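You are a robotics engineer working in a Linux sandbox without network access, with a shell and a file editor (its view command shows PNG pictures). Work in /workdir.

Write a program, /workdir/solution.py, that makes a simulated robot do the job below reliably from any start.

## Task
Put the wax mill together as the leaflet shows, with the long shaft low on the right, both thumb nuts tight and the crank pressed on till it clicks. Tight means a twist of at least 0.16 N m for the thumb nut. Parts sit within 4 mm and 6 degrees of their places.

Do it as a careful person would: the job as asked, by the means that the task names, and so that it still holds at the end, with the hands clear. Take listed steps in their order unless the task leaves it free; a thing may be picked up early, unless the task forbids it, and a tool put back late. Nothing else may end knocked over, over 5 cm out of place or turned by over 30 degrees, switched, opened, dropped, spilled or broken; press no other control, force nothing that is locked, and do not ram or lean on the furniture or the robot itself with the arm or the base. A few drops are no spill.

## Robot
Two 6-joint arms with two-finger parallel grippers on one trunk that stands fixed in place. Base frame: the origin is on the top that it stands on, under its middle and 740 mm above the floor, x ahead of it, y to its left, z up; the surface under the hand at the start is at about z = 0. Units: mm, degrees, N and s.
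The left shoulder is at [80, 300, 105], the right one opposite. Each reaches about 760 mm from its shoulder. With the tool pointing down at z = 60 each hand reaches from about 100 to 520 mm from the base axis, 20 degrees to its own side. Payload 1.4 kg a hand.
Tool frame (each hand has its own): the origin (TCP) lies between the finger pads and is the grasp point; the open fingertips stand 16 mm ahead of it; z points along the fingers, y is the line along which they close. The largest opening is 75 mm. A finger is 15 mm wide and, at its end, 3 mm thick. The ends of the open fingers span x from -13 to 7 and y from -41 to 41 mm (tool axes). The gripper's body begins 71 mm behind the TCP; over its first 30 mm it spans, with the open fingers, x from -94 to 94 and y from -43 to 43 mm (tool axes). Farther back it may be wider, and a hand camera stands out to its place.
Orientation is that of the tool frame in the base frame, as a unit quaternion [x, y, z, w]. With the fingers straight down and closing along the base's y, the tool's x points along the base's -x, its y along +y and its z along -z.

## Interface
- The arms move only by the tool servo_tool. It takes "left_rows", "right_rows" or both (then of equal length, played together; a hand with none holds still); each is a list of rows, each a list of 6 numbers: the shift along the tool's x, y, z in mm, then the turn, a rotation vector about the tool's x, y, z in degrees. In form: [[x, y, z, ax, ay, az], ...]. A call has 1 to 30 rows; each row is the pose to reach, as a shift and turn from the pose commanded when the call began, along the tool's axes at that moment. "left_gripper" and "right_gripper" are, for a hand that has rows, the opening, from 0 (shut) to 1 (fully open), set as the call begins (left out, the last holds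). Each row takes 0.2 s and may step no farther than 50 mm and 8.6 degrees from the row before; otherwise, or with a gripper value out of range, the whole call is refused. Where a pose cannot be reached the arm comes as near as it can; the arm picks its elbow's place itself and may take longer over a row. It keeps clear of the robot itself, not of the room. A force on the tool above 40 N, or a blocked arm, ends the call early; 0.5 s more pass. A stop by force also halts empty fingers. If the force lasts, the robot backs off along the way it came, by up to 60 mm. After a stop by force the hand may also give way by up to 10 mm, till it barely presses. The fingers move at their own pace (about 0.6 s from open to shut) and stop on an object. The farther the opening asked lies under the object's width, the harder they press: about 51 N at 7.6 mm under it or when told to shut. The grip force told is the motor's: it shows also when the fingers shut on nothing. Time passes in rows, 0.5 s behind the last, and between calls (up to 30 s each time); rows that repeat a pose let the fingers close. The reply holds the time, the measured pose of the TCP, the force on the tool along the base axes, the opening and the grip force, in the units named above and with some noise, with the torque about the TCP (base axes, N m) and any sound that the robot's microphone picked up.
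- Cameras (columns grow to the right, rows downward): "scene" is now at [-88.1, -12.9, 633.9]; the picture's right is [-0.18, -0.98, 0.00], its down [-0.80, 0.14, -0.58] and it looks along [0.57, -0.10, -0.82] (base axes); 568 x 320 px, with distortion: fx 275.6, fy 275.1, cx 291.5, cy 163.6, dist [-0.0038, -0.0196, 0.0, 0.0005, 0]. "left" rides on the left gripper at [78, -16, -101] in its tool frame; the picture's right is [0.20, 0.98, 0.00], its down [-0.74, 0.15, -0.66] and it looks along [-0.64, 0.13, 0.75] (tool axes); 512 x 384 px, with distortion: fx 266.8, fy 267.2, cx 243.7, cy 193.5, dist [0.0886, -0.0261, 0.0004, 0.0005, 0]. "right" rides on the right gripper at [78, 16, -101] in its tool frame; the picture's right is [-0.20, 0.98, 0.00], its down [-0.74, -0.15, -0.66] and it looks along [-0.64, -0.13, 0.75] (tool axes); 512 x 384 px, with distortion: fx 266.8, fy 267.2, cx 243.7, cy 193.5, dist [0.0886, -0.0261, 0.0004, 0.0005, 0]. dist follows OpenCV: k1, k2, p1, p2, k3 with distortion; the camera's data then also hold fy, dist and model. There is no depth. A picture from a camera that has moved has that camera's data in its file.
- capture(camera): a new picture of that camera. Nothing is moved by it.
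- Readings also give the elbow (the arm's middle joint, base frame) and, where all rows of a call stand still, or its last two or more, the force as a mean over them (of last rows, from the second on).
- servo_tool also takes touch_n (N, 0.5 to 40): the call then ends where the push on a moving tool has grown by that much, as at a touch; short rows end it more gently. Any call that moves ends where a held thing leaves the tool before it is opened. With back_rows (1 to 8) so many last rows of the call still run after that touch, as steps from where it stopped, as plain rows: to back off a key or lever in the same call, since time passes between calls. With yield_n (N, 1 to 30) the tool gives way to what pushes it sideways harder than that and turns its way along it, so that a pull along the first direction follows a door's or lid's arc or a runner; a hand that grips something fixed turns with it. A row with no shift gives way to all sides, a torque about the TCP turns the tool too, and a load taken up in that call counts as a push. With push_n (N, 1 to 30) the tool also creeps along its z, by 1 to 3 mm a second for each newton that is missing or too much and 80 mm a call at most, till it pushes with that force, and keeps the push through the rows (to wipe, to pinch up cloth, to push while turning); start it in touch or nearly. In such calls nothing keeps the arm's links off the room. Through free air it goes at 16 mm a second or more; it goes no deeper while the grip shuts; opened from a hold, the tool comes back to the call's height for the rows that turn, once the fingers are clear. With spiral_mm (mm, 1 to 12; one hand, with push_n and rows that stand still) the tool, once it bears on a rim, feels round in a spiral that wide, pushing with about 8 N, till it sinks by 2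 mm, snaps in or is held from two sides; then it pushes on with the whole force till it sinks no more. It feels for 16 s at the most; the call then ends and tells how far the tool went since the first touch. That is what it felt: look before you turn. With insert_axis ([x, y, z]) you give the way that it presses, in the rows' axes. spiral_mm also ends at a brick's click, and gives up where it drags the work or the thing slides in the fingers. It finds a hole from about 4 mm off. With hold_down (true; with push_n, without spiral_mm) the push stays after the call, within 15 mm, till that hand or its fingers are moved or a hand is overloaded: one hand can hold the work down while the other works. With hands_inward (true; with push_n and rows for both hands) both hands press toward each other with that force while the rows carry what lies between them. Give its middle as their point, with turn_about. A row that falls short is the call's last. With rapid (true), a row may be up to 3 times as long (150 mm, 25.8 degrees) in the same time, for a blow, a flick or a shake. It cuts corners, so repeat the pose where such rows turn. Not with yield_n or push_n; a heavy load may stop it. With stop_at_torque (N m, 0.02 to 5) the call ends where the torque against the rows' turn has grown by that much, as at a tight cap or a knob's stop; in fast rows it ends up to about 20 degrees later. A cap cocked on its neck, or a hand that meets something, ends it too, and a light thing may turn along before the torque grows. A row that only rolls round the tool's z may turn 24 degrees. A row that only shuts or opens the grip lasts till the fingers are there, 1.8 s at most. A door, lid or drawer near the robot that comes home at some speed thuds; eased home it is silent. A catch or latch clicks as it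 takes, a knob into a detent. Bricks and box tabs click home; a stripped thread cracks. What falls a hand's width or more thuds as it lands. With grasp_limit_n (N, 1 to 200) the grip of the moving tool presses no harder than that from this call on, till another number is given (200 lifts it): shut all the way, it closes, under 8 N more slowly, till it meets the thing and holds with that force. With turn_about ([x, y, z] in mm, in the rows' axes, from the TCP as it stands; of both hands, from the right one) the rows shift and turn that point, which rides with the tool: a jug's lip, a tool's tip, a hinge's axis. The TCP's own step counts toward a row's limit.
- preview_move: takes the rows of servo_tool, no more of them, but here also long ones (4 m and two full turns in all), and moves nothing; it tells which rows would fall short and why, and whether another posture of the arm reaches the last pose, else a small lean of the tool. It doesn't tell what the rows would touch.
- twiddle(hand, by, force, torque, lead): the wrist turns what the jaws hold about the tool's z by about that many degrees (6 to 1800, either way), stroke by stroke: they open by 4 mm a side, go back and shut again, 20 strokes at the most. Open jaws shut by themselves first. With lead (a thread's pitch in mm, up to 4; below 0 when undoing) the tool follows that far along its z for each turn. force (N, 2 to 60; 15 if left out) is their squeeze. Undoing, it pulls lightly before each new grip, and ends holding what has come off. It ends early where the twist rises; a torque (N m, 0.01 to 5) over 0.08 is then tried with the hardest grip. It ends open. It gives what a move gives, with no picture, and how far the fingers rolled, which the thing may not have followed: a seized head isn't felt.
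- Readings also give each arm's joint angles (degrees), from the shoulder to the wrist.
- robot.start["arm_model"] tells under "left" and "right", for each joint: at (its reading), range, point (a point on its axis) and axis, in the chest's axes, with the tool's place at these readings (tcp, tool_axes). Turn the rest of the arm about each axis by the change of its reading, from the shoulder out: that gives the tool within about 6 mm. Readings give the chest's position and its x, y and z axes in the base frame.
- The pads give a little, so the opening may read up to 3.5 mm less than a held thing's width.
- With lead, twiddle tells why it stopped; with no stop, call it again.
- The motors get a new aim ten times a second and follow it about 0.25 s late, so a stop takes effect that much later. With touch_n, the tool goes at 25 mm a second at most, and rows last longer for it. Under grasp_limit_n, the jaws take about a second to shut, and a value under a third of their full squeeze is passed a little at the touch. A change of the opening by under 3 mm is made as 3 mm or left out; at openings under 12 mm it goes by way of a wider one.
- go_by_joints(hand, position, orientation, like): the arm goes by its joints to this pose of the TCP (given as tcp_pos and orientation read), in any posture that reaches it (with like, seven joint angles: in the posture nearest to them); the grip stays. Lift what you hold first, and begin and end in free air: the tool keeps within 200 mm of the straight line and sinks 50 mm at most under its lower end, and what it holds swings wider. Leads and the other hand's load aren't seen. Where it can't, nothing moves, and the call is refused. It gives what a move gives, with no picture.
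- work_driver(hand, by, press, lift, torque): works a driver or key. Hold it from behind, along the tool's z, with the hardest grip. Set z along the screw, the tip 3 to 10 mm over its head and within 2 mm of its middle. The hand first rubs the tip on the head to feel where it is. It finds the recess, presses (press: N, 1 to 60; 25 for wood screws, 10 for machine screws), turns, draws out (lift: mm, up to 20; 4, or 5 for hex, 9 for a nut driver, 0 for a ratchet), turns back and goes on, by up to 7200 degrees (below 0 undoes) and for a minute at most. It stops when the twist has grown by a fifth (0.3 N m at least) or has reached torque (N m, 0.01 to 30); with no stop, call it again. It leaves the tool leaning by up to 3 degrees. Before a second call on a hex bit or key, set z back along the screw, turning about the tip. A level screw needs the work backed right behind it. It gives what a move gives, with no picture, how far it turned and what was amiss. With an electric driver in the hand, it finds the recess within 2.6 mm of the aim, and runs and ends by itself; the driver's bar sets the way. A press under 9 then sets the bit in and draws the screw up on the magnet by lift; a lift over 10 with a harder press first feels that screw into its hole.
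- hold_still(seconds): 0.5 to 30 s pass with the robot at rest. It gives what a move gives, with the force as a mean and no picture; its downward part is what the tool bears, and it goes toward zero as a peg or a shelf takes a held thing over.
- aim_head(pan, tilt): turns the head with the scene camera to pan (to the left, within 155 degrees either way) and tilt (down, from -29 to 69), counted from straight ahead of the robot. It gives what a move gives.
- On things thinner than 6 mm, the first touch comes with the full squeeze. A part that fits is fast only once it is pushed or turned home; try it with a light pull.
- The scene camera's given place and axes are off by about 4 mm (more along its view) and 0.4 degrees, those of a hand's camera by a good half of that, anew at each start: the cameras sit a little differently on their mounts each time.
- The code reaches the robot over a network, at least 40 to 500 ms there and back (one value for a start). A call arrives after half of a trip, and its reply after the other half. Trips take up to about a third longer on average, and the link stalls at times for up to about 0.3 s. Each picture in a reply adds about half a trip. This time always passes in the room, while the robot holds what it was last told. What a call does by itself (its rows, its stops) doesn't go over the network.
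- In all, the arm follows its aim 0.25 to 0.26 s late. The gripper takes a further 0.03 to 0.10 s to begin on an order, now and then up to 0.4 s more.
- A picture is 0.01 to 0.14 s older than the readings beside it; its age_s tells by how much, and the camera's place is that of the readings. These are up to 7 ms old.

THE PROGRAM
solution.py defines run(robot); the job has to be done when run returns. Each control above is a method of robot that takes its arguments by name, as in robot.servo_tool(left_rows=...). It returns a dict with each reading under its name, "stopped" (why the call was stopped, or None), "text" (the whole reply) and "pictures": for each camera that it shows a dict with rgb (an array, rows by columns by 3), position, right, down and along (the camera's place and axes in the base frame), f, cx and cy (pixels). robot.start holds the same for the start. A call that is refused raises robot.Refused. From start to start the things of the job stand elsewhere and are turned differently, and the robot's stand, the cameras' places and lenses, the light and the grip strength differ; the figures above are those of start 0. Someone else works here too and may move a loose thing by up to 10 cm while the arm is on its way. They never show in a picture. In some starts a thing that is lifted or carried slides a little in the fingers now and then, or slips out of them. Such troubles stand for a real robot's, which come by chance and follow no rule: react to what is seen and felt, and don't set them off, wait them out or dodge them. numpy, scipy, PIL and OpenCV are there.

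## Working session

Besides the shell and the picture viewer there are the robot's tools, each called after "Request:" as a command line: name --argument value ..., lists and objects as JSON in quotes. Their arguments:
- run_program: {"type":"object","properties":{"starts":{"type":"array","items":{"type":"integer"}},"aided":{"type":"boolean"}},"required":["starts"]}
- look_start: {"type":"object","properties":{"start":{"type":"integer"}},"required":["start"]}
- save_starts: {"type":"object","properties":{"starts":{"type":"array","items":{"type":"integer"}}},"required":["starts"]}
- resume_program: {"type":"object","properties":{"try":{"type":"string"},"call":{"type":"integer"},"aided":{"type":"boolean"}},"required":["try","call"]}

Start 0 reads:
time_s: 0.0
left_tcp_pos: [397.5, 297.9, 133.9]
left_orientation: [-0.002, 1.0, -0.002, -0.001]
left_force: [-0.7, -0.7, -0.1]
left_wrist_torque: [-0.01, -0.01, 0.0]
left_opening: 75.0
left_gripper_force: 0.1
left_joint angles: [0.2, 24.9, 0.0, 72.0, 83.1, 89.8, 0.4]
left_elbow: [190.9, 298.8, 344.0]
right_tcp_pos: [397.0, -297.8, 131.6]
right_orientation: [0.002, 1.0, 0.002, -0.002]
right_force: [-1.0, -0.3, 0.1]
right_wrist_torque: [-0.02, -0.02, -0.02]
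right_opening: 75.0
right_gripper_force: 0.0
right_joint angles: [0.2, 24.9, 0.0, 72.7, 82.6, 89.8, 0.4]
right_elbow: [191.0, -300.0, 344.8]
chest position: [-0.1, -0.0, 105.0]
chest axes: [[1.0, 0.0, 0.0], [0.0, 1.0, 0.0], [0.0, 0.0, 1.0]]
head pan, tilt: [-10.2, 54.8]
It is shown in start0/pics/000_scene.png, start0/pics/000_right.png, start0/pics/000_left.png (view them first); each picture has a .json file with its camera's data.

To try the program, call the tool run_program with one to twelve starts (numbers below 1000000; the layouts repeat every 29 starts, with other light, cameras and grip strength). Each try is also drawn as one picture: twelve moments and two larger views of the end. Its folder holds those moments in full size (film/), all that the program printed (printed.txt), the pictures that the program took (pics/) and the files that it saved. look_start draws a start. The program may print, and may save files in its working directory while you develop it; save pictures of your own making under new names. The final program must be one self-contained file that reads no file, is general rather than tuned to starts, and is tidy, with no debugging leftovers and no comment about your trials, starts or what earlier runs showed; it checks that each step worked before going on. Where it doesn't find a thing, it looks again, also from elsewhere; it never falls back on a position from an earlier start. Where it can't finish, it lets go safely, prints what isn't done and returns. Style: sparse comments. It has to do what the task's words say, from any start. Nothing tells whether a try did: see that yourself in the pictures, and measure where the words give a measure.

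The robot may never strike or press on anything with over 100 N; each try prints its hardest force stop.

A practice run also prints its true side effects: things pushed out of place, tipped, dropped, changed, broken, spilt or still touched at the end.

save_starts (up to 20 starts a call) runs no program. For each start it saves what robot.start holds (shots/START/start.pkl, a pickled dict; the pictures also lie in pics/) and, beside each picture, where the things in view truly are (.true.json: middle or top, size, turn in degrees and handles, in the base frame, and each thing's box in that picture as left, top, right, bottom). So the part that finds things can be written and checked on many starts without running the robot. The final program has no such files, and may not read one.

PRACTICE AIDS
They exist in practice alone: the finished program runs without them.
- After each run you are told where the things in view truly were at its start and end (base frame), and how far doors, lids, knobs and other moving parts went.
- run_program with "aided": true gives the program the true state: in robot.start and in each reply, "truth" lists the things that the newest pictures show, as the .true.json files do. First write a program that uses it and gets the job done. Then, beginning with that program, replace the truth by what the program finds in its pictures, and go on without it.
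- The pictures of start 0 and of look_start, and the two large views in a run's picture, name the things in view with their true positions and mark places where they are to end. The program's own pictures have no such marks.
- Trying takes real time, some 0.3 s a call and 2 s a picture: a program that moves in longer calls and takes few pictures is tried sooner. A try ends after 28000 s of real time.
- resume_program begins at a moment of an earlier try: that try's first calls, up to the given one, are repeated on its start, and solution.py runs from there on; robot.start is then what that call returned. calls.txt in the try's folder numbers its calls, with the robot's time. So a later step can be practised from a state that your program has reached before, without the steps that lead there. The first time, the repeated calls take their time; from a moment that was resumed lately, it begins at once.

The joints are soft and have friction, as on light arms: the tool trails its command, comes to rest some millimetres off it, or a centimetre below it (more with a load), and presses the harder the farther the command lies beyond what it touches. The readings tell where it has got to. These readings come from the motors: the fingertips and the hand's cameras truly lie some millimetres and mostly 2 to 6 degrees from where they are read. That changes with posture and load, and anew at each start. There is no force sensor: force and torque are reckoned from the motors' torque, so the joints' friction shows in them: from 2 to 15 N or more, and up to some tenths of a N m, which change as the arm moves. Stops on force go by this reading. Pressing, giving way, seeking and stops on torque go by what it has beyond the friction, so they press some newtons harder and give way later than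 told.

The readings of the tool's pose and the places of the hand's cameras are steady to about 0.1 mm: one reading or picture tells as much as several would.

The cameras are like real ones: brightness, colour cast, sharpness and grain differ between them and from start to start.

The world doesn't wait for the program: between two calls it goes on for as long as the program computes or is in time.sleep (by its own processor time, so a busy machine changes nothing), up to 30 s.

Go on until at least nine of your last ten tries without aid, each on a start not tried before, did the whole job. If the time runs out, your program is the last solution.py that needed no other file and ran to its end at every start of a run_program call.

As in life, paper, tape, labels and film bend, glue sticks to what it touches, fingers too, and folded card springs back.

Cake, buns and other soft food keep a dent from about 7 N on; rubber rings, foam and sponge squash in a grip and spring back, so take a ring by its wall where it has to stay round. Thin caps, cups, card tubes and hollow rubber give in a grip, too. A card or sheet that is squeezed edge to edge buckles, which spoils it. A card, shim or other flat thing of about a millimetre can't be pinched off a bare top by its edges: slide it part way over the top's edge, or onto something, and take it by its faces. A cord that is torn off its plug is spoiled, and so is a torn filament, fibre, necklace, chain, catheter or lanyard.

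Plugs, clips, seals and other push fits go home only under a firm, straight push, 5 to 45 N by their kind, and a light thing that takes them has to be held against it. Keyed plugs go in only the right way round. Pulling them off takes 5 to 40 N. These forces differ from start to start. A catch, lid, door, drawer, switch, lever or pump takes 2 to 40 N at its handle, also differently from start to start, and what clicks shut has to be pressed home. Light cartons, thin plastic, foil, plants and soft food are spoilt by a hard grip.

```bash
cd /workdir; ls -laR . | head -50; cat start0/pics/*.json; nproc; free -g; python3 -c "import cv2, scipy, numpy; print(cv2.__version__, scipy.__version__, numpy.__version__)"; pip list 2>/dev/null
```

```text
.:
total 16
drwxr-xr-x  4 agent agent 4096 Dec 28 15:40 .
drwxr-xr-x 22 root  root  4096 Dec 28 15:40 ..
drwxr-xr-x  2 agent agent 4096 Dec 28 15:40 pics
drwxr-xr-x  3 agent agent 4096 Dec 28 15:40 start0

./pics:
total 8
drwxr-xr-x 2 agent agent 4096 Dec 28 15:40 .
drwxr-xr-x 4 agent agent 4096 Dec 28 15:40 ..

./start0:
total 12
drwxr-xr-x 3 agent agent 4096 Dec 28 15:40 .
drwxr-xr-x 4 agent agent 4096 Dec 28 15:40 ..
drwxr-xr-x 2 agent agent 4096 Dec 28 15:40 pics

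./start0/pics:
total 724
drwxr-xr-x 2 agent agent   4096 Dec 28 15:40 .
drwxr-xr-x 3 agent agent   4096 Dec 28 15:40 ..
-rw-r--r-- 1 agent agent    273 Jan  1  1970 000_left.json
-rw-r--r-- 1 agent agent 219884 Jan  1  1970 000_left.png
-rw-r--r-- 1 agent agent    274 Jan  1  1970 000_right.json
-rw-r--r-- 1 agent agent 246782 Jan  1  1970 000_right.png
-rw-r--r-- 1 agent agent    271 Jan  1  1970 000_scene.json
-rw-r--r-- 1 agent agent 249289 Jan  1  1970 000_scene.png
{"position": [319.2, 281.8, 234.4], "right": [-0.2053, 0.9787, -0.0033], "down": [0.7388, 0.1572, 0.6554], "along": [0.6419, 0.1321, -0.7553], "f": 266.8, "cx": 243.7, "cy": 193.5, "fy": 267.2, "dist": [0.0886, -0.0261, 0.0004, 0.0005, 0], "model": "radial", "age_s": 0.02}{"position": [318.4, -281.9, 232.6], "right": [0.2066, 0.9784, 0.0027], "down": [0.7395, -0.158, 0.6543], "along": [0.6406, -0.1332, -0.7562], "f": 266.8, "cx": 243.7, "cy": 193.5, "fy": 267.2, "dist": [0.0886, -0.0261, 0.0004, 0.0005, 0], "model": "radial", "age_s": 0.047}{"position": [-88.1, -12.9, 633.9], "right": [-0.1767, -0.9843, 0.0], "down": [-0.804, 0.1443, -0.5768], "along": [0.5677, -0.1019, -0.8169], "f": 275.6, "cx": 291.5, "cy": 163.6, "fy": 275.1, "dist": [-0.0038, -0.0196, 0.0, 0.0005, 0], "model": "radial", "age_s": 0.026}2
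               total        used        free      shared  buff/cache   available
Mem:               3           0           3           0           0           3
Swap:              0           0           0
4.12.0 1.16.1 2.3.5
```

View /workdir/start0/pics/000_scene.png

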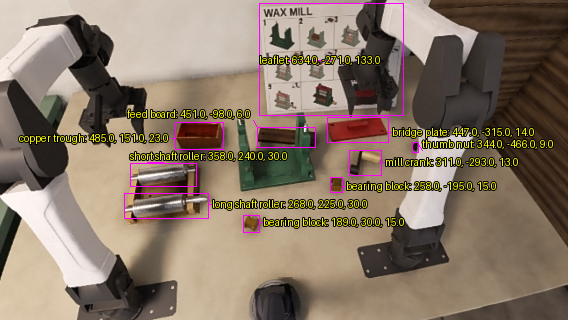

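View /workdir/start0/pics/000_right.png

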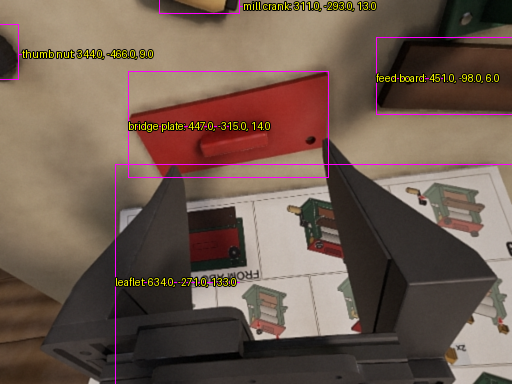

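View /workdir/start0/pics/000_left.png

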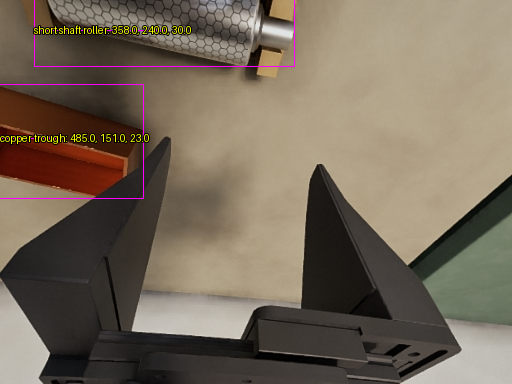

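Request:
save_starts --starts '[0,1,2,3,4,5,6,7,8,9,10,11,12,13,14,15,16,17,18,19]'

```text
shots/0: start.pkl, pics/000_scene.true.json, pics/000_right.true.json, pics/000_left.true.json
shots/1: start.pkl, pics/000_scene.true.json, pics/000_right.true.json, pics/000_left.true.json
shots/2: start.pkl, pics/000_scene.true.json, pics/000_right.true.json, pics/000_left.true.json
shots/3: start.pkl, pics/000_scene.true.json, pics/000_right.true.json, pics/000_left.true.json
shots/4: start.pkl, pics/000_scene.true.json, pics/000_right.true.json, pics/000_left.true.json
shots/5: start.pkl, pics/000_scene.true.json, pics/000_right.true.json, pics/000_left.true.json
shots/6: start.pkl, pics/000_scene.true.json, pics/000_right.true.json, pics/000_left.true.json
shots/7: start.pkl, pics/000_scene.true.json, pics/000_right.true.json, pics/000_left.true.json
shots/8: start.pkl, pics/000_scene.true.json, pics/000_right.true.json, pics/000_left.true.json
shots/9: start.pkl, pics/000_scene.true.json, pics/000_right.true.json, pics/000_left.true.json
shots/10: start.pkl, pics/000_scene.true.json, pics/000_right.true.json, pics/000_left.true.json
shots/11: start.pkl, pics/000_scene.true.json, pics/000_right.true.json, pics/000_left.true.json
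shots/12: start.pkl, pics/000_scene.true.json, pics/000_right.true.json, pics/000_left.true.json
shots/13: start.pkl, pics/000_scene.true.json, pics/000_right.true.json, pics/000_left.true.json
shots/14: start.pkl, pics/000_scene.true.json, pics/000_right.true.json, pics/000_left.true.json
shots/15: start.pkl, pics/000_scene.true.json, pics/000_right.true.json, pics/000_left.true.json
shots/16: start.pkl, pics/000_scene.true.json, pics/000_right.true.json, pics/000_left.true.json
shots/17: start.pkl, pics/000_scene.true.json, pics/000_right.true.json, pics/000_left.true.json
shots/18: start.pkl, pics/000_scene.true.json, pics/000_right.true.json, pics/000_left.true.json
shots/19: start.pkl, pics/000_scene.true.json, pics/000_right.true.json, pics/000_left.true.json
```

Request:
look_start --start 1

```text
time_s: 0.0
left_tcp_pos: [398.2, 297.8, 130.0]
left_orientation: [-0.001, 1.0, -0.001, 0.001]
left_force: [-0.6, -0.4, -0.2]
left_wrist_torque: [-0.01, -0.01, 0.02]
left_opening: 75.0
left_gripper_force: 0.0
left_joint angles: [0.2, 24.9, 0.0, 73.0, 82.0, 89.9, 0.4]
left_elbow: [190.9, 299.0, 345.0]
right_tcp_pos: [400.1, -298.1, 130.2]
right_orientation: [0.001, 1.0, 0.002, 0.004]
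right_force: [-0.5, -0.5, 0.1]
right_wrist_torque: [-0.02, 0.03, 0.02]
right_opening: 75.0
right_gripper_force: 0.0
right_joint angles: [0.2, 24.9, 0.0, 72.9, 81.8, 89.8, 0.3]
right_elbow: [190.9, -299.9, 344.0]
chest position: [-0.0, 0.1, 104.9]
chest axes: [[1.0, 0.0, 0.0], [0.0, 1.0, 0.0], [0.0, 0.0, 1.0]]
head pan, tilt: [0.2, 48.7]
pictures: runs/002_start1/pics/000_scene.png, runs/002_start1/pics/000_right.png, runs/002_start1/pics/000_left.png
```

```bash
cd /workdir; ls shots/0 shots/0/pics; cat shots/0/pics/000_scene.true.json; echo; python3 -c "
import pickle
d=pickle.load(open('shots/0/start.pkl','rb'))
for k,v in d.items():
    if k=='pictures':
        for c,p in v.items(): print(c,{a:(b if a!='rgb' else b.shape) for a,b in p.items()})
    else: print(k,v)
"
```

```text
shots/0:
pics
start.pkl

shots/0/pics:
000_left.json
000_left.png
000_left.true.json
000_right.json
000_right.png
000_right.true.json
000_scene.json
000_scene.png
000_scene.true.json
{"time_s": 0.0, "things": [{"name": "copper trough", "centre": [485.0, 151.0, 23.0], "size": [116.0, 58.0, 46.0], "yaw": 81.0, "tilt": 0, "foot_top_z": [0.0, 46.0], "box": [175, 122, 223, 149]}, {"name": "long shaft roller", "centre": [268.0, 225.0, 30.0], "size": [44.0, 44.0, 191.0], "yaw": 90.0, "tilt": 90, "foot_top_z": [8.0, 52.0], "box": [124, 193, 208, 218]}, {"name": "short shaft roller", "centre": [358.0, 240.0, 30.0], "size": [44.0, 44.0, 162.0], "yaw": -90.0, "tilt": 90, "foot_top_z": [8.0, 52.0], "box": [130, 163, 196, 186]}, {"name": "bearing block", "centre": [258.0, -195.0, 15.0], "size": [27.0, 26.0, 30.0], "yaw": -16.0, "tilt": 0, "foot_top_z": [0.0, 30.0], "box": [330, 177, 342, 192]}, {"name": "bearing block", "centre": [189.0, 30.0, 15.0], "size": [27.0, 26.0, 30.0], "yaw": 56.0, "tilt": 0, "foot_top_z":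 [0.0, 30.0], "box": [243, 215, 259, 232]}, {"name": "bridge plate", "centre": [447.0, -315.0, 14.0], "size": [172.0, 70.0, 28.0], "yaw": 89.0, "tilt": 0, "foot_top_z": [0.0, 28.0], "box": [327, 117, 388, 142]}, {"name": "feed board", "centre": [451.0, -98.0, 6.0], "size": [168.0, 48.0, 12.0], "yaw": -106.0, "tilt": 0, "foot_top_z": [0.0, 12.0], "box": [257, 127, 315, 147]}, {"name": "thumb nut", "centre": [344.0, -466.0, 9.0], "size": [30.0, 30.0, 17.0], "yaw": -66.0, "tilt": 0, "foot_top_z": [0.0, 17.0], "box": [412, 142, 418, 152]}, {"name": "mill crank", "centre": [311.0, -293.0, 13.0], "size": [84.0, 26.0, 74.0], "yaw": -27.0, "tilt": 90, "foot_top_z": [0.0, 26.0], "box": [349, 150, 381, 175]}, {"name": "leaflet", "centre": [634.0, -271.0, 133.0], "size": [420.0, 193.0, 265.0], "yaw": -95.0, "tilt": 0, "foot_top_z": [0.0, 265.0], "box": [259, 3, 403, 115]}]}
stopped None
text time_s: 0.0
left_tcp_pos: [397.5, 297.9, 133.9]
left_orientation: [-0.002, 1.0, -0.002, -0.001]
left_force: [-0.7, -0.7, -0.1]
left_wrist_torque: [-0.01, -0.01, 0.0]
left_opening: 75.0
left_gripper_force: 0.1
left_joint angles: [0.2, 24.9, 0.0, 72.0, 83.1, 89.8, 0.4]
left_elbow: [190.9, 298.8, 344.0]
right_tcp_pos: [397.0, -297.8, 131.6]
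right_orientation: [0.002, 1.0, 0.002, -0.002]
right_force: [-1.0, -0.3, 0.1]
right_wrist_torque: [-0.02, -0.02, -0.02]
right_opening: 75.0
right_gripper_force: 0.0
right_joint angles: [0.2, 24.9, 0.0, 72.7, 82.6, 89.8, 0.4]
right_elbow: [191.0, -300.0, 344.8]
chest position: [-0.1, -0.0, 105.0]
chest axes: [[1.0, 0.0, 0.0], [0.0, 1.0, 0.0], [0.0, 0.0, 1.0]]
head pan, tilt: [-10.2, 54.8]
time_s 0.0
left_tcp_pos [397.5, 297.9, 133.9]
left_orientation [-0.002, 1.0, -0.002, -0.001]
left_force [-0.7, -0.7, -0.1]
left_wrist_torque [-0.01, -0.01, 0.0]
left_opening 75.0
left_gripper_force 0.1
left_joint angles [0.2, 24.9, 0.0, 72.0, 83.1, 89.8, 0.4]
left_elbow [190.9, 298.8, 344.0]
right_tcp_pos [397.0, -297.8, 131.6]
right_orientation [0.002, 1.0, 0.002, -0.002]
right_force [-1.0, -0.3, 0.1]
right_wrist_torque [-0.02, -0.02, -0.02]
right_opening 75.0
right_gripper_force 0.0
right_joint angles [0.2, 24.9, 0.0, 72.7, 82.6, 89.8, 0.4]
right_elbow [191.0, -300.0, 344.8]
chest position [-0.1, -0.0, 105.0]
chest axes [[1.0, 0.0, 0.0], [0.0, 1.0, 0.0], [0.0, 0.0, 1.0]]
head pan, tilt [-10.2, 54.8]
scene {'position': array([-88.1, -12.9, 633.9]), 'right': array([-0.1767, -0.9843,  0.    ]), 'down': array([-0.804 ,  0.1443, -0.5768]), 'along': array([ 0.5677, -0.1019, -0.8169]), 'f': 275.6, 'cx': 291.5, 'cy': 163.6, 'fy': 275.1, 'dist': array([-0.0038, -0.0196,  0.    ,  0.0005,  0.    ]), 'model': 'radial', 'age_s': 0.026, 'rgb': (320, 568, 3)}
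right {'position': array([ 318.4, -281.9,  232.6]), 'right': array([0.2066, 0.9784, 0.0027]), 'down': array([ 0.7395, -0.158 ,  0.6543]), 'along': array([ 0.6406, -0.1332, -0.7562]), 'f': 266.8, 'cx': 243.7, 'cy': 193.5, 'fy': 267.2, 'dist': array([ 0.0886, -0.0261,  0.0004,  0.0005,  0.    ]), 'model': 'radial', 'age_s': 0.047, 'rgb': (384, 512, 3)}
left {'position': array([319.2, 281.8, 234.4]), 'right': array([-0.2053,  0.9787, -0.0033]), 'down': array([0.7388, 0.1572, 0.6554]), 'along': array([ 0.6419,  0.1321, -0.7553]), 'f': 266.8, 'cx': 243.7, 'cy': 193.5, 'fy': 267.2, 'dist': array([ 0.0886, -0.0261,  0.0004,  0.0005,  0.    ]), 'model': 'radial', 'age_s': 0.02, 'rgb': (384, 512, 3)}
arm_model {'left': {'at': [0.24, 24.94, 0.0, 72.01, 83.12, 89.84, 0.4], 'range': [[-148.0, 173.0], [-88.0, 118.0], [0.0, 0.0], [2.0, 175.0], [-88.0, 88.0], [2.0, 178.0], [-118.0, 118.0]], 'point': [[60.0, 300.0, -40.9], [80.0, 299.9, 0.0], [80.0, 299.9, 0.0], [191.3, 299.4, 239.4], [441.8, 298.3, 269.3], [481.2, 298.2, 195.2], [441.7, 298.3, 160.0]], 'axis': [[0.0, 0.0, -1.0], [0.0043, 1.0, 0.0], [0.0, 0.0, 0.0], [0.0043, 1.0, 0.0], [0.0043, 1.0, 0.0], [1.0, -0.0043, -0.0014], [0.0014, 0.0028, 1.0]], 'slides': [False, False, False, False, False, False, False], 'tcp': [397.5, 297.8, 29.0], 'tool_axes': [[-1.0, -0.0028, 0.0014], [-0.0028, 1.0, -0.0028], [-0.0014, -0.0028, -1.0]]}, 'right': {'at': [0.19, 24.87, 0.0, 72.69, 82.59, 89.77, 0.39], 'range': [[-148.0, 173.0], [-88.0, 118.0], [0.0, 0.0], [2.0, 175.0], [-88.0, 88.0], [2.0, 178.0], [-118.0, 118.0]], 'point': [[60.0, -300.0, -40.9], [80.0, -299.9, 0.0], [80.0, -299.9, 0.0], [191.0, -299.6, 239.6], [441.8, -298.7, 266.8], [481.1, -298.6, 192.7], [441.5, -298.6, 157.5]], 'axis': [[0.0, 0.0, 1.0], [-0.0032, 1.0, 0.0], [0.0, 0.0, 0.0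], [-0.0032, 1.0, 0.0], [-0.0032, 1.0, 0.0], [-1.0, -0.0032, 0.0027], [-0.0027, 0.004, -1.0]], 'slides': [False, False, False, False, False, False, False], 'tcp': [397.1, -297.9, 26.6], 'tool_axes': [[-1.0, 0.0037, 0.0027], [0.0037, 1.0, 0.004], [-0.0027, 0.004, -1.0]]}}
```

View /workdir/runs/002_start1/pics/000_scene.png

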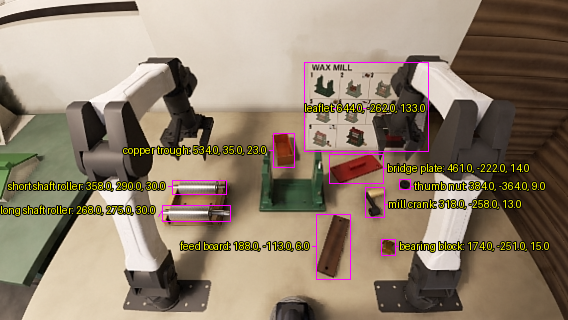

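```bash
cd /workdir; mkdir -p tmp; cat > tmp/mont.py <<'E'
import sys, numpy as np, cv2
def mont(ims, cols, out):
    h=max(i.shape[0] for i in ims); w=max(i.shape[1] for i in ims)
    rows=(len(ims)+cols-1)//cols
    M=np.zeros((rows*h,cols*w,3),np.uint8)
    for k,i in enumerate(ims):
        M[(k//cols)*h:(k//cols)*h+i.shape[0],(k%cols)*w:(k%cols)*w+i.shape[1]]=i
    cv2.imwrite(out,M)
if __name__=='__main__':
    out=sys.argv[1]; cols=int(sys.argv[2]); sc=float(sys.argv[3])
    ims=[]
    for f in sys.argv[4:]:
        i=cv2.imread(f)
        i=cv2.resize(i,None,fx=sc,fy=sc,interpolation=cv2.INTER_CUBIC if sc>1 else cv2.INTER_AREA)
        cv2.putText(i,'/'.join(f.split('/')[-3::2]),(3,14),0,0.45,(0,255,255),1)
        ims.append(i)
    mont(ims,cols,out)
E
python3 tmp/mont.py tmp/a.png 3 1 shots/{0,1,2,3,4,5,6,7,8,9,10,11}/pics/000_scene.png
python3 - <<'E'
import json,glob
for s in range(20):
    seen={}
    for c in ['scene','left','right']:
        for t in json.load(open(f'shots/{s}/pics/000_{c}.true.json'))['things']:
            seen[(t['name'],tuple(t['centre']))]=t
    print(s)
    for k,t in sorted(seen.items()): print('   ',t['name'],t['centre'],t['size'],t['yaw'],t['tilt'],[x for x in t if x not in('name','centre','size','yaw','tilt','foot_top_z','box')])
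E
```

```text
0
    bearing block [189.0, 30.0, 15.0] [27.0, 26.0, 30.0] 56.0 0 []
    bearing block [258.0, -195.0, 15.0] [27.0, 26.0, 30.0] -16.0 0 []
    bridge plate [447.0, -315.0, 14.0] [172.0, 70.0, 28.0] 89.0 0 []
    copper trough [485.0, 151.0, 23.0] [116.0, 58.0, 46.0] 81.0 0 []
    feed board [451.0, -98.0, 6.0] [168.0, 48.0, 12.0] -106.0 0 []
    leaflet [634.0, -271.0, 133.0] [420.0, 193.0, 265.0] -95.0 0 []
    long shaft roller [268.0, 225.0, 30.0] [44.0, 44.0, 191.0] 90.0 90 []
    mill crank [311.0, -293.0, 13.0] [84.0, 26.0, 74.0] -27.0 90 []
    short shaft roller [358.0, 240.0, 30.0] [44.0, 44.0, 162.0] -90.0 90 []
    thumb nut [344.0, -466.0, 9.0] [30.0, 30.0, 17.0] -66.0 0 []
1
    bearing block [174.0, -251.0, 15.0] [27.0, 26.0, 30.0] -24.0 0 []
    bearing block [365.0, -481.0, 15.0] [27.0, 26.0, 30.0] -16.0 0 []
    bridge plate [461.0, -222.0, 14.0] [172.0, 70.0, 28.0] 113.0 0 []
    copper trough [534.0, 35.0, 23.0] [116.0, 58.0, 46.0] -168.0 0 []
    feed board [188.0, -113.0, 6.0] [168.0, 48.0, 12.0] -22.0 0 []
    leaflet [644.0, -262.0, 133.0] [420.0, 193.0, 265.0] -91.0 0 []
    long shaft roller [268.0, 275.0, 30.0] [44.0, 44.0, 191.0] 90.0 90 []
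    mill crank [318.0, -258.0, 13.0] [84.0, 26.0, 74.0] 17.0 90 []
    short shaft roller [358.0, 290.0, 30.0] [44.0, 44.0, 162.0] -90.0 90 []
    thumb nut [384.0, -364.0, 9.0] [30.0, 30.0, 17.0] -39.0 0 []
2
    bearing block [163.0, -45.0, 15.0] [27.0, 26.0, 30.0] 34.0 0 []
    bridge plate [440.0, -223.0, 14.0] [172.0, 70.0, 28.0] 84.0 0 []
    copper trough [484.0, 143.0, 23.0] [116.0, 58.0, 46.0] 6.0 0 []
    feed board [207.0, 85.0, 6.0] [168.0, 48.0, 12.0] -114.0 0 []
    leaflet [631.0, -143.0, 133.0] [420.0, 193.0, 265.0] -89.0 0 []
    long shaft roller [268.0, 325.0, 30.0] [44.0, 44.0, 191.0] 90.0 90 []
    mill crank [276.0, -176.0, 13.0] [84.0, 26.0, 74.0] 24.0 90 []
    short shaft roller [358.0, 340.0, 30.0] [44.0, 44.0, 162.0] -90.0 90 []
    thumb nut [159.0, -271.0, 9.0] [30.0, 30.0, 17.0] 71.0 0 []
3
    bearing block [328.0, -411.0, 15.0] [27.0, 26.0, 30.0] -141.0 0 []
    bearing block [381.0, -185.0, 15.0] [27.0, 26.0, 30.0] 69.0 0 []
    bridge plate [170.0, -144.0, 14.0] [172.0, 70.0, 28.0] 88.0 0 []
    copper trough [492.0, 251.0, 23.0] [116.0, 58.0, 46.0] 75.0 0 []
    feed board [527.0, -36.0, 6.0] [168.0, 48.0, 12.0] -149.0 0 []
    leaflet [624.0, -404.0, 133.0] [420.0, 193.0, 265.0] -97.0 0 []
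    long shaft roller [268.0, 225.0, 30.0] [44.0, 44.0, 191.0] 90.0 90 []
    mill crank [374.0, -288.0, 13.0] [84.0, 26.0, 74.0] 39.0 90 []
    short shaft roller [358.0, 240.0, 30.0] [44.0, 44.0, 162.0] -90.0 90 []
    thumb nut [160.0, -480.0, 9.0] [30.0, 30.0, 17.0] -176.0 0 []
4
    bearing block [203.0, -109.0, 15.0] [27.0, 26.0, 30.0] 14.0 0 []
    bearing block [375.0, -251.0, 15.0] [27.0, 26.0, 30.0] -15.0 0 []
    bridge plate [366.0, -523.0, 14.0] [172.0, 70.0, 28.0] -139.0 0 []
    copper trough [508.0, 247.0, 23.0] [116.0, 58.0, 46.0] -29.0 0 []
    feed board [522.0, -37.0, 6.0] [168.0, 48.0, 12.0] 85.0 0 []
    leaflet [593.0, -388.0, 133.0] [420.0, 193.0, 265.0] -94.0 0 []
    long shaft roller [268.0, 225.0, 30.0] [44.0, 44.0, 191.0] 90.0 90 []
    mill crank [308.0, -350.0, 13.0] [84.0, 26.0, 74.0] 3.0 90 []
    short shaft roller [358.0, 240.0, 30.0] [44.0, 44.0, 162.0] -90.0 90 []
    thumb nut [140.0, -292.0, 9.0] [30.0, 30.0, 17.0] -115.0 0 []
5
    bearing block [179.0, -143.0, 15.0] [27.0, 26.0, 30.0] -147.0 0 []
    bearing block [352.0, -87.0, 15.0] [27.0, 26.0, 30.0] -50.0 0 []
    bridge plate [453.0, -223.0, 14.0] [172.0, 70.0, 28.0] -91.0 0 []
    copper trough [508.0, 269.0, 23.0] [116.0, 58.0, 46.0] 20.0 0 []
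    feed board [473.0, 104.0, 6.0] [168.0, 48.0, 12.0] -110.0 0 []
    leaflet [652.0, -191.0, 133.0] [420.0, 193.0, 265.0] -89.0 0 []
    long shaft roller [268.0, 325.0, 30.0] [44.0, 44.0, 191.0] 90.0 90 []
    mill crank [357.0, -265.0, 13.0] [84.0, 26.0, 74.0] -3.0 90 []
    short shaft roller [358.0, 340.0, 30.0] [44.0, 44.0, 162.0] -90.0 90 []
    thumb nut [180.0, -276.0, 9.0] [30.0, 30.0, 17.0] -103.0 0 []
    thumb nut [246.0, -364.0, 9.0] [30.0, 30.0, 17.0] 162.0 0 []
6
    bearing block [329.0, -242.0, 15.0] [27.0, 26.0, 30.0] -128.0 0 []
    bearing block [410.0, -182.0, 15.0] [27.0, 26.0, 30.0] -69.0 0 []
    bridge plate [317.0, -560.0, 14.0] [172.0, 70.0, 28.0] 76.0 0 []
    copper trough [527.0, 144.0, 23.0] [116.0, 58.0, 46.0] 20.0 0 []
    feed board [162.0, -109.0, 6.0] [168.0, 48.0, 12.0] -100.0 0 []
    leaflet [602.0, -392.0, 133.0] [420.0, 193.0, 265.0] -90.0 0 []
    long shaft roller [218.0, 175.0, 30.0] [44.0, 44.0, 191.0] 90.0 90 []
    mill crank [330.0, -372.0, 13.0] [84.0, 26.0, 74.0] 1.0 90 []
    short shaft roller [308.0, 190.0, 30.0] [44.0, 44.0, 162.0] -90.0 90 []
    thumb nut [71.0, -491.0, 9.0] [30.0, 30.0, 17.0] 96.0 0 []
7
    bearing block [384.0, -283.0, 15.0] [27.0, 26.0, 30.0] 91.0 0 []
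    bearing block [459.0, -8.0, 15.0] [27.0, 26.0, 30.0] 73.0 0 []
    bridge plate [490.0, -188.0, 14.0] [172.0, 70.0, 28.0] -84.0 0 []
    copper trough [471.0, 348.0, 23.0] [116.0, 58.0, 46.0] -3.0 0 []
    feed board [554.0, 130.0, 6.0] [168.0, 48.0, 12.0] -21.0 0 []
    leaflet [658.0, -254.0, 133.0] [420.0, 193.0, 265.0] -89.0 0 []
    long shaft roller [268.0, 325.0, 30.0] [44.0, 44.0, 191.0] 90.0 90 []
    mill crank [259.0, -162.0, 13.0] [84.0, 26.0, 74.0] 23.0 90 []
    short shaft roller [358.0, 340.0, 30.0] [44.0, 44.0, 162.0] -90.0 90 []
    thumb nut [299.0, -267.0, 9.0] [30.0, 30.0, 17.0] -166.0 0 []
8
    bearing block [135.0, 28.0, 15.0] [27.0, 26.0, 30.0] 158.0 0 []
    bearing block [195.0, 124.0, 15.0] [27.0, 26.0, 30.0] 34.0 0 []
    bridge plate [431.0, -399.0, 14.0] [172.0, 70.0, 28.0] -137.0 0 []
    copper trough [644.0, 99.0, 23.0] [116.0, 58.0, 46.0] -145.0 0 []
    feed board [466.0, -78.0, 6.0] [168.0, 48.0, 12.0] -102.0 0 []
    leaflet [662.0, -235.0, 133.0] [420.0, 193.0, 265.0] -88.0 0 []
    long shaft roller [268.0, 325.0, 30.0] [44.0, 44.0, 191.0] 90.0 90 []
    mill crank [377.0, -245.0, 13.0] [84.0, 26.0, 74.0] -20.0 90 []
    short shaft roller [358.0, 340.0, 30.0] [44.0, 44.0, 162.0] -90.0 90 []
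    thumb nut [156.0, -445.0, 9.0] [30.0, 30.0, 17.0] 23.0 0 []
    thumb nut [285.0, -335.0, 9.0] [30.0, 30.0, 17.0] 60.0 0 []
9
    bearing block [134.0, -179.0, 15.0] [27.0, 26.0, 30.0] 162.0 0 []
    bearing block [416.0, -220.0, 15.0] [27.0, 26.0, 30.0] 72.0 0 []
    bridge plate [418.0, -538.0, 14.0] [172.0, 70.0, 28.0] -141.0 0 []
    copper trough [510.0, 120.0, 23.0] [116.0, 58.0, 46.0] -29.0 0 []
    feed board [536.0, -27.0, 6.0] [168.0, 48.0, 12.0] -15.0 0 []
    leaflet [666.0, -338.0, 133.0] [420.0, 193.0, 265.0] -92.0 0 []
    long shaft roller [268.0, 225.0, 30.0] [44.0, 44.0, 191.0] 90.0 90 []
    mill crank [366.0, -316.0, 13.0] [84.0, 26.0, 74.0] -9.0 90 []
    short shaft roller [358.0, 240.0, 30.0] [44.0, 44.0, 162.0] -90.0 90 []
    thumb nut [156.0, -447.0, 9.0] [30.0, 30.0, 17.0] 12.0 0 []
    thumb nut [357.0, -408.0, 9.0] [30.0, 30.0, 17.0] -84.0 0 []
10
    bearing block [420.0, -361.0, 15.0] [27.0, 26.0, 30.0] 6.0 0 []
    bearing block [466.0, -18.0, 15.0] [27.0, 26.0, 30.0] -35.0 0 []
    bridge plate [429.0, -216.0, 14.0] [172.0, 70.0, 28.0] -92.0 0 []
    copper trough [463.0, 158.0, 23.0] [116.0, 58.0, 46.0] 66.0 0 []
    feed board [148.0, 19.0, 6.0] [168.0, 48.0, 12.0] -50.0 0 []
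    leaflet [578.0, -272.0, 133.0] [420.0, 193.0, 265.0] -90.0 0 []
    long shaft roller [268.0, 325.0, 30.0] [44.0, 44.0, 191.0] 90.0 90 []
    mill crank [258.0, -229.0, 13.0] [84.0, 26.0, 74.0] 16.0 90 []
    short shaft roller [358.0, 340.0, 30.0] [44.0, 44.0, 162.0] -90.0 90 []
    thumb nut [218.0, -314.0, 9.0] [30.0, 30.0, 17.0] 130.0 0 []
    thumb nut [272.0, -375.0, 9.0] [30.0, 30.0, 17.0] 90.0 0 []
11
    bearing block [271.0, -78.0, 15.0] [27.0, 26.0, 30.0] -38.0 0 []
    bearing block [283.0, -284.0, 15.0] [27.0, 26.0, 30.0] 89.0 0 []
    bridge plate [411.0, -283.0, 14.0] [172.0, 70.0, 28.0] -104.0 0 []
    copper trough [468.0, 245.0, 23.0] [116.0, 58.0, 46.0] -109.0 0 []
    feed board [434.0, 23.0, 6.0] [168.0, 48.0, 12.0] -96.0 0 []
    leaflet [595.0, -143.0, 133.0] [420.0, 193.0, 265.0] -94.0 0 []
    long shaft roller [218.0, 375.0, 30.0] [44.0, 44.0, 191.0] 90.0 90 []
    mill crank [288.0, -203.0, 13.0] [84.0, 26.0, 74.0] 13.0 90 []
    short shaft roller [308.0, 390.0, 30.0] [44.0, 44.0, 162.0] -90.0 90 []
    thumb nut [135.0, -197.0, 9.0] [30.0, 30.0, 17.0] 16.0 0 []
    thumb nut [196.0, -107.0, 9.0] [30.0, 30.0, 17.0] 78.0 0 []
12
    bearing block [185.0, -167.0, 15.0] [27.0, 26.0, 30.0] -84.0 0 []
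    bearing block [286.0, -62.0, 15.0] [27.0, 26.0, 30.0] 178.0 0 []
    bridge plate [355.0, -341.0, 14.0] [172.0, 70.0, 28.0] 8.0 0 []
    copper trough [486.0, 362.0, 23.0] [116.0, 58.0, 46.0] 62.0 0 []
    feed board [471.0, 167.0, 6.0] [168.0, 48.0, 12.0] -59.0 0 []
    leaflet [579.0, -185.0, 133.0] [420.0, 193.0, 265.0] -92.0 0 []
    long shaft roller [218.0, 375.0, 30.0] [44.0, 44.0, 191.0] 90.0 90 []
    mill crank [160.0, -84.0, 13.0] [84.0, 26.0, 74.0] -5.0 90 []
    short shaft roller [308.0, 390.0, 30.0] [44.0, 44.0, 162.0] -90.0 90 []
    thumb nut [-17.0, -154.0, 9.0] [30.0, 30.0, 17.0] -135.0 0 []
    thumb nut [215.0, -330.0, 9.0] [30.0, 30.0, 17.0] -28.0 0 []
13
    bearing block [145.0, -138.0, 15.0] [27.0, 26.0, 30.0] 35.0 0 []
    bearing block [148.0, -49.0, 15.0] [27.0, 26.0, 30.0] 159.0 0 []
    bridge plate [474.0, -270.0, 14.0] [172.0, 70.0, 28.0] 74.0 0 []
    copper trough [497.0, 206.0, 23.0] [116.0, 58.0, 46.0] 162.0 0 []
    feed board [587.0, -43.0, 6.0] [168.0, 48.0, 12.0] -30.0 0 []
    leaflet [667.0, -353.0, 133.0] [420.0, 193.0, 265.0] -91.0 0 []
    long shaft roller [268.0, 225.0, 30.0] [44.0, 44.0, 191.0] 90.0 90 []
    mill crank [197.0, -222.0, 13.0] [84.0, 26.0, 74.0] -6.0 90 []
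    short shaft roller [358.0, 240.0, 30.0] [44.0, 44.0, 162.0] -90.0 90 []
    thumb nut [147.0, -492.0, 9.0] [30.0, 30.0, 17.0] 149.0 0 []
14
    bearing block [116.0, 24.0, 15.0] [27.0, 26.0, 30.0] 68.0 0 []
    bearing block [318.0, -101.0, 15.0] [27.0, 26.0, 30.0] -148.0 0 []
    bridge plate [443.0, -239.0, 14.0] [172.0, 70.0, 28.0] 100.0 0 []
    copper trough [598.0, 338.0, 23.0] [116.0, 58.0, 46.0] 32.0 0 []
    feed board [185.0, 122.0, 6.0] [168.0, 48.0, 12.0] -97.0 0 []
    leaflet [625.0, -141.0, 133.0] [420.0, 193.0, 265.0] -90.0 0 []
    long shaft roller [268.0, 375.0, 30.0] [44.0, 44.0, 191.0] 90.0 90 []
    mill crank [202.0, -161.0, 13.0] [84.0, 26.0, 74.0] 10.0 90 []
    short shaft roller [358.0, 390.0, 30.0] [44.0, 44.0, 162.0] -90.0 90 []
    thumb nut [158.0, -268.0, 9.0] [30.0, 30.0, 17.0] 104.0 0 []
    thumb nut [330.0, -325.0, 9.0] [30.0, 30.0, 17.0] 142.0 0 []
15
    bearing block [205.0, -113.0, 15.0] [27.0, 26.0, 30.0] -86.0 0 []
    bearing block [471.0, -126.0, 15.0] [27.0, 26.0, 30.0] -4.0 0 []
    bridge plate [428.0, -250.0, 14.0] [172.0, 70.0, 28.0] -90.0 0 []
    copper trough [524.0, 184.0, 23.0] [116.0, 58.0, 46.0] 179.0 0 []
    feed board [199.0, 89.0, 6.0] [168.0, 48.0, 12.0] -115.0 0 []
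    leaflet [647.0, -246.0, 133.0] [420.0, 193.0, 265.0] -89.0 0 []
    long shaft roller [268.0, 325.0, 30.0] [44.0, 44.0, 191.0] 90.0 90 []
    mill crank [328.0, -141.0, 13.0] [84.0, 26.0, 74.0] 4.0 90 []
    short shaft roller [358.0, 340.0, 30.0] [44.0, 44.0, 162.0] -90.0 90 []
    thumb nut [340.0, -355.0, 9.0] [30.0, 30.0, 17.0] -171.0 0 []
16
    bearing block [225.0, -261.0, 15.0] [27.0, 26.0, 30.0] 166.0 0 []
    bearing block [306.0, -316.0, 15.0] [27.0, 26.0, 30.0] -80.0 0 []
    bridge plate [407.0, -396.0, 14.0] [172.0, 70.0, 28.0] -113.0 0 []
    copper trough [420.0, 74.0, 23.0] [116.0, 58.0, 46.0] -78.0 0 []
    feed board [432.0, -159.0, 6.0] [168.0, 48.0, 12.0] -88.0 0 []
    leaflet [617.0, -409.0, 133.0] [420.0, 193.0, 265.0] -89.0 0 []
    long shaft roller [218.0, 175.0, 30.0] [44.0, 44.0, 191.0] 90.0 90 []
    mill crank [195.0, -363.0, 13.0] [84.0, 26.0, 74.0] 8.0 90 []
    short shaft roller [308.0, 190.0, 30.0] [44.0, 44.0, 162.0] -90.0 90 []
    thumb nut [-7.0, -446.0, 9.0] [30.0, 30.0, 17.0] 126.0 0 []
    thumb nut [152.0, -508.0, 9.0] [30.0, 30.0, 17.0] 19.0 0 []
17
    bearing block [60.0, -566.0, 15.0] [27.0, 26.0, 30.0] -36.0 0 []
    bearing block [89.0, -117.0, 15.0] [27.0, 26.0, 30.0] 91.0 0 []
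    bridge plate [419.0, -396.0, 14.0] [172.0, 70.0, 28.0] -90.0 0 []
    copper trough [448.0, -26.0, 23.0] [116.0, 58.0, 46.0] -164.0 0 []
    feed board [426.0, -207.0, 6.0] [168.0, 48.0, 12.0] -89.0 0 []
    leaflet [603.0, -329.0, 133.0] [420.0, 193.0, 265.0] -85.0 0 []
    long shaft roller [218.0, 175.0, 30.0] [44.0, 44.0, 191.0] 90.0 90 []
    mill crank [272.0, -328.0, 13.0] [84.0, 26.0, 74.0] -37.0 90 []
    short shaft roller [308.0, 190.0, 30.0] [44.0, 44.0, 162.0] -90.0 90 []
    thumb nut [47.0, -492.0, 9.0] [30.0, 30.0, 17.0] -87.0 0 []
18
    bearing block [135.0, -463.0, 15.0] [27.0, 26.0, 30.0] -117.0 0 []
    bearing block [205.0, 141.0, 15.0] [27.0, 26.0, 30.0] -97.0 0 []
    bridge plate [441.0, -202.0, 14.0] [172.0, 70.0, 28.0] -94.0 0 []
    copper trough [584.0, 216.0, 23.0] [116.0, 58.0, 46.0] -150.0 0 []
    feed board [134.0, 29.0, 6.0] [168.0, 48.0, 12.0] 98.0 0 []
    leaflet [624.0, -239.0, 133.0] [420.0, 193.0, 265.0] -98.0 0 []
    long shaft roller [268.0, 325.0, 30.0] [44.0, 44.0, 191.0] 90.0 90 []
    mill crank [309.0, -233.0, 13.0] [84.0, 26.0, 74.0] 3.0 90 []
    short shaft roller [358.0, 340.0, 30.0] [44.0, 44.0, 162.0] -90.0 90 []
    thumb nut [84.0, -178.0, 9.0] [30.0, 30.0, 17.0] -115.0 0 []
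    thumb nut [391.0, -426.0, 9.0] [30.0, 30.0, 17.0] 123.0 0 []
19
    bearing block [225.0, -16.0, 15.0] [27.0, 26.0, 30.0] -145.0 0 []
    bearing block [281.0, -294.0, 15.0] [27.0, 26.0, 30.0] -108.0 0 []
    bridge plate [469.0, -276.0, 14.0] [172.0, 70.0, 28.0] 94.0 0 []
    copper trough [517.0, 244.0, 23.0] [116.0, 58.0, 46.0] -104.0 0 []
    feed board [566.0, 65.0, 6.0] [168.0, 48.0, 12.0] -97.0 0 []
    leaflet [662.0, -299.0, 133.0] [420.0, 193.0, 265.0] -90.0 0 []
    long shaft roller [268.0, 275.0, 30.0] [44.0, 44.0, 191.0] 90.0 90 []
    mill crank [273.0, -171.0, 13.0] [84.0, 26.0, 74.0] -21.0 90 []
    short shaft roller [358.0, 290.0, 30.0] [44.0, 44.0, 162.0] -90.0 90 []
    thumb nut [358.0, -324.0, 9.0] [30.0, 30.0, 17.0] 62.0 0 []
    thumb nut [385.0, -522.0, 9.0] [30.0, 30.0, 17.0] -175.0 0 []
```

View /workdir/tmp/a.png

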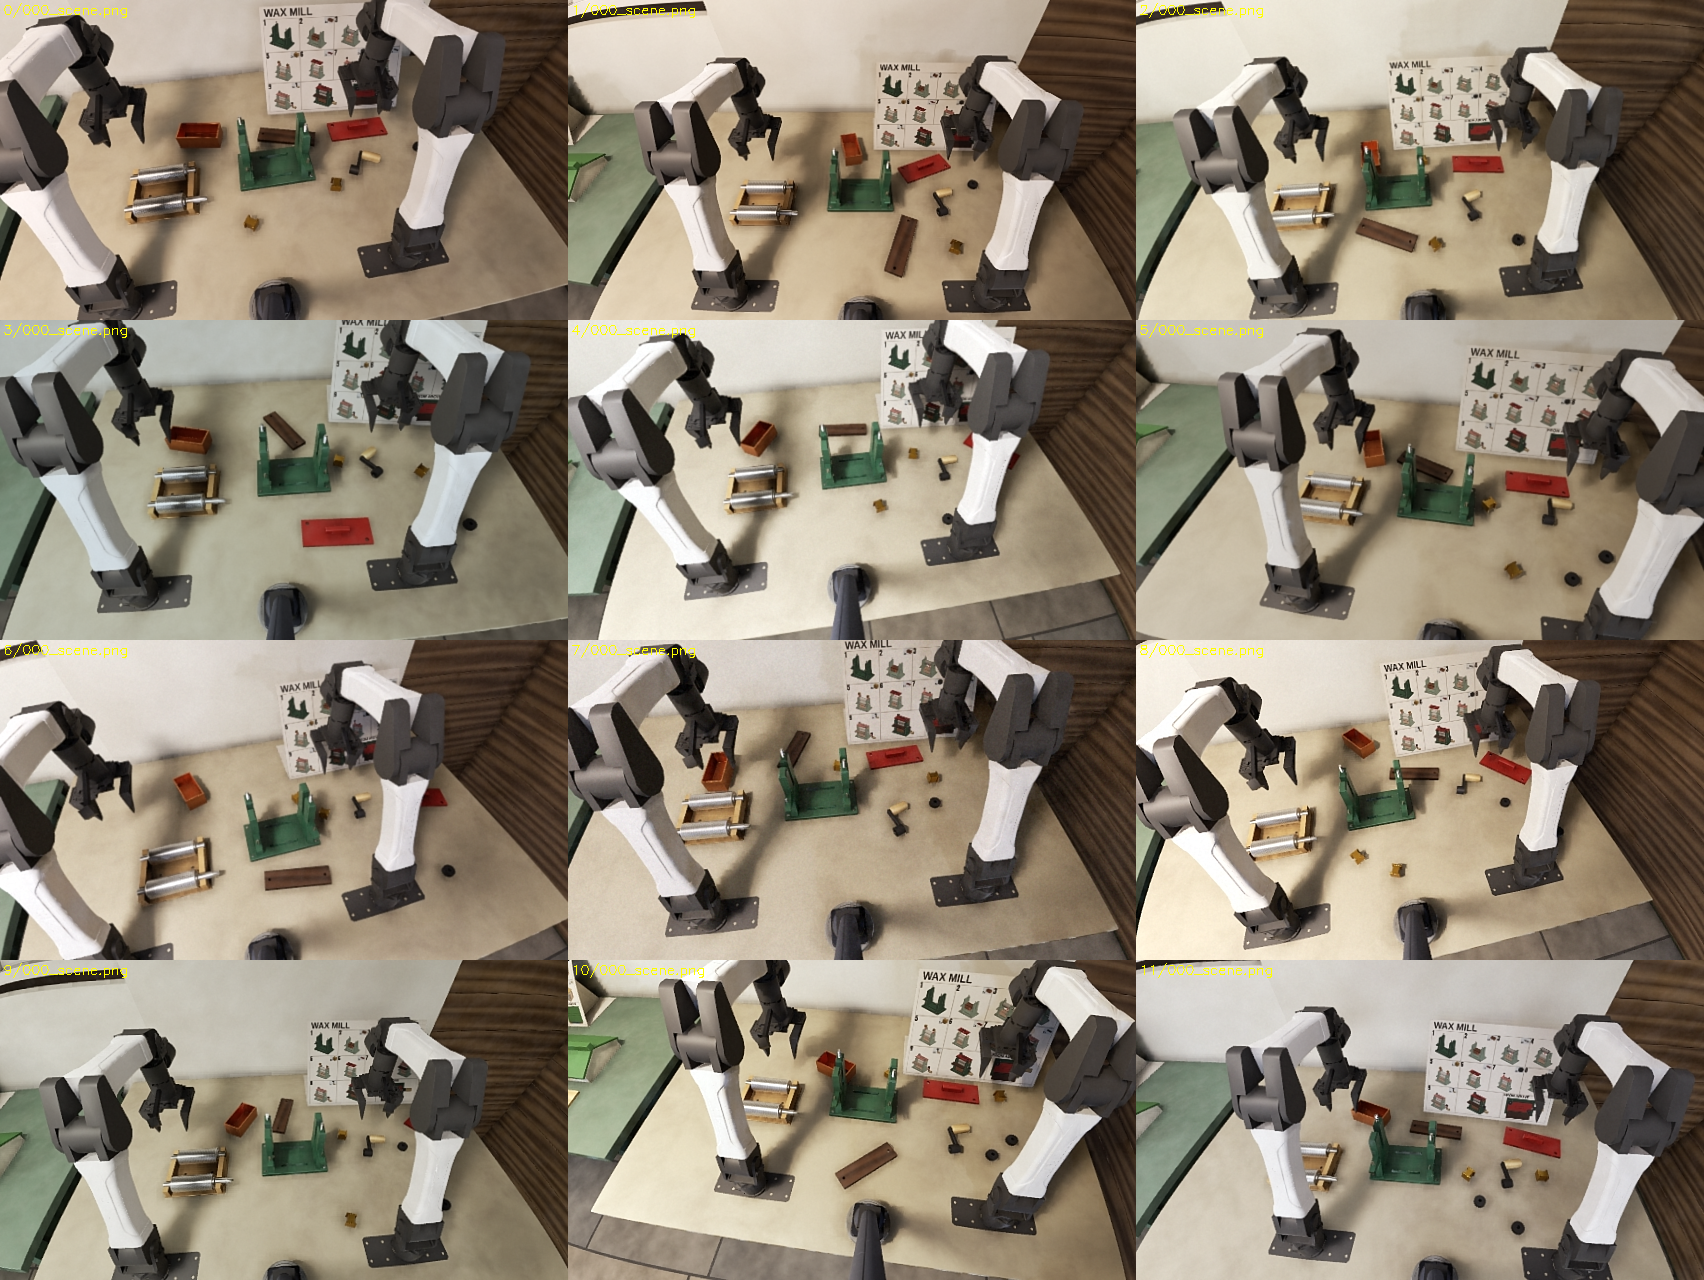

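```bash
cd /workdir; cat > solution.py <<'E'
import numpy as np, os, sys, pickle
from scipy.spatial.transform import Rotation as Rot

def T(R,p):
    M=np.eye(4); M[:3,:3]=R; M[:3,3]=p; return M
DOWN=np.diag([-1.,1,-1])
def ori(yaw=0,pitch=0,roll=0):
    return Rot.from_euler('ZYX',[yaw,-pitch,roll],degrees=True).as_matrix()@DOWN

class B:
    def __init__(s,robot):
        s.r=robot; s.last=robot.start
        s.cmd={h:s.pose(h) for h in('left','right')}
    def pose(s,h):
        return T(Rot.from_quat(s.last[h+'_orientation']).as_matrix(),s.last[h+'_tcp_pos'])
    def go(s,h,p,R,step=30,**kw):
        D=np.linalg.inv(s.cmd[h])@T(R,p)
        rv=Rot.from_matrix(D[:3,:3]).as_rotvec(degrees=True)
        n=int(max(1,np.ceil(np.linalg.norm(D[:3,3])/step),np.ceil(np.linalg.norm(rv)/8)))
        rows=[list(np.r_[D[:3,3],rv]*(k+1)/n) for k in range(n)]
        s.last=s.r.servo_tool(**{h+'_rows':rows},**kw)
        s.cmd[h]=T(R,p)
        E=np.linalg.inv(s.cmd[h])@s.pose(h)
        print(h,'cmd',np.round(p),'err',np.round(s.pose(h)[:3,3]-p,1),np.round(Rot.from_matrix(E[:3,:3]).as_rotvec(degrees=True),1),s.last['stopped'],list(s.last['pictures']),s.last[h+'_joint angles'],s.last[h+'_force'])

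def run(robot):
    print(os.getcwd(),os.listdir('.'),sys.version,os.path.exists('/workdir/tmp/mont.py'),os.cpu_count())
    b=B(robot)
    b.go('right',[400,-300,300],ori())
    print(b.last['text'])
    for y in(-270,-150,-30):
        for x,z in((600,300),(545,215),(510,150)):
            b.go('right',[x,y,z],ori(0,30))
            r=robot.capture(camera='right')
        b.go('right',[520,y,300],ori(0,30))
    print(r['text'],r.keys())
    b.go('right',[400,-300,300],ori())
    robot.capture(camera='scene')
E
```

```text
(no output)
```

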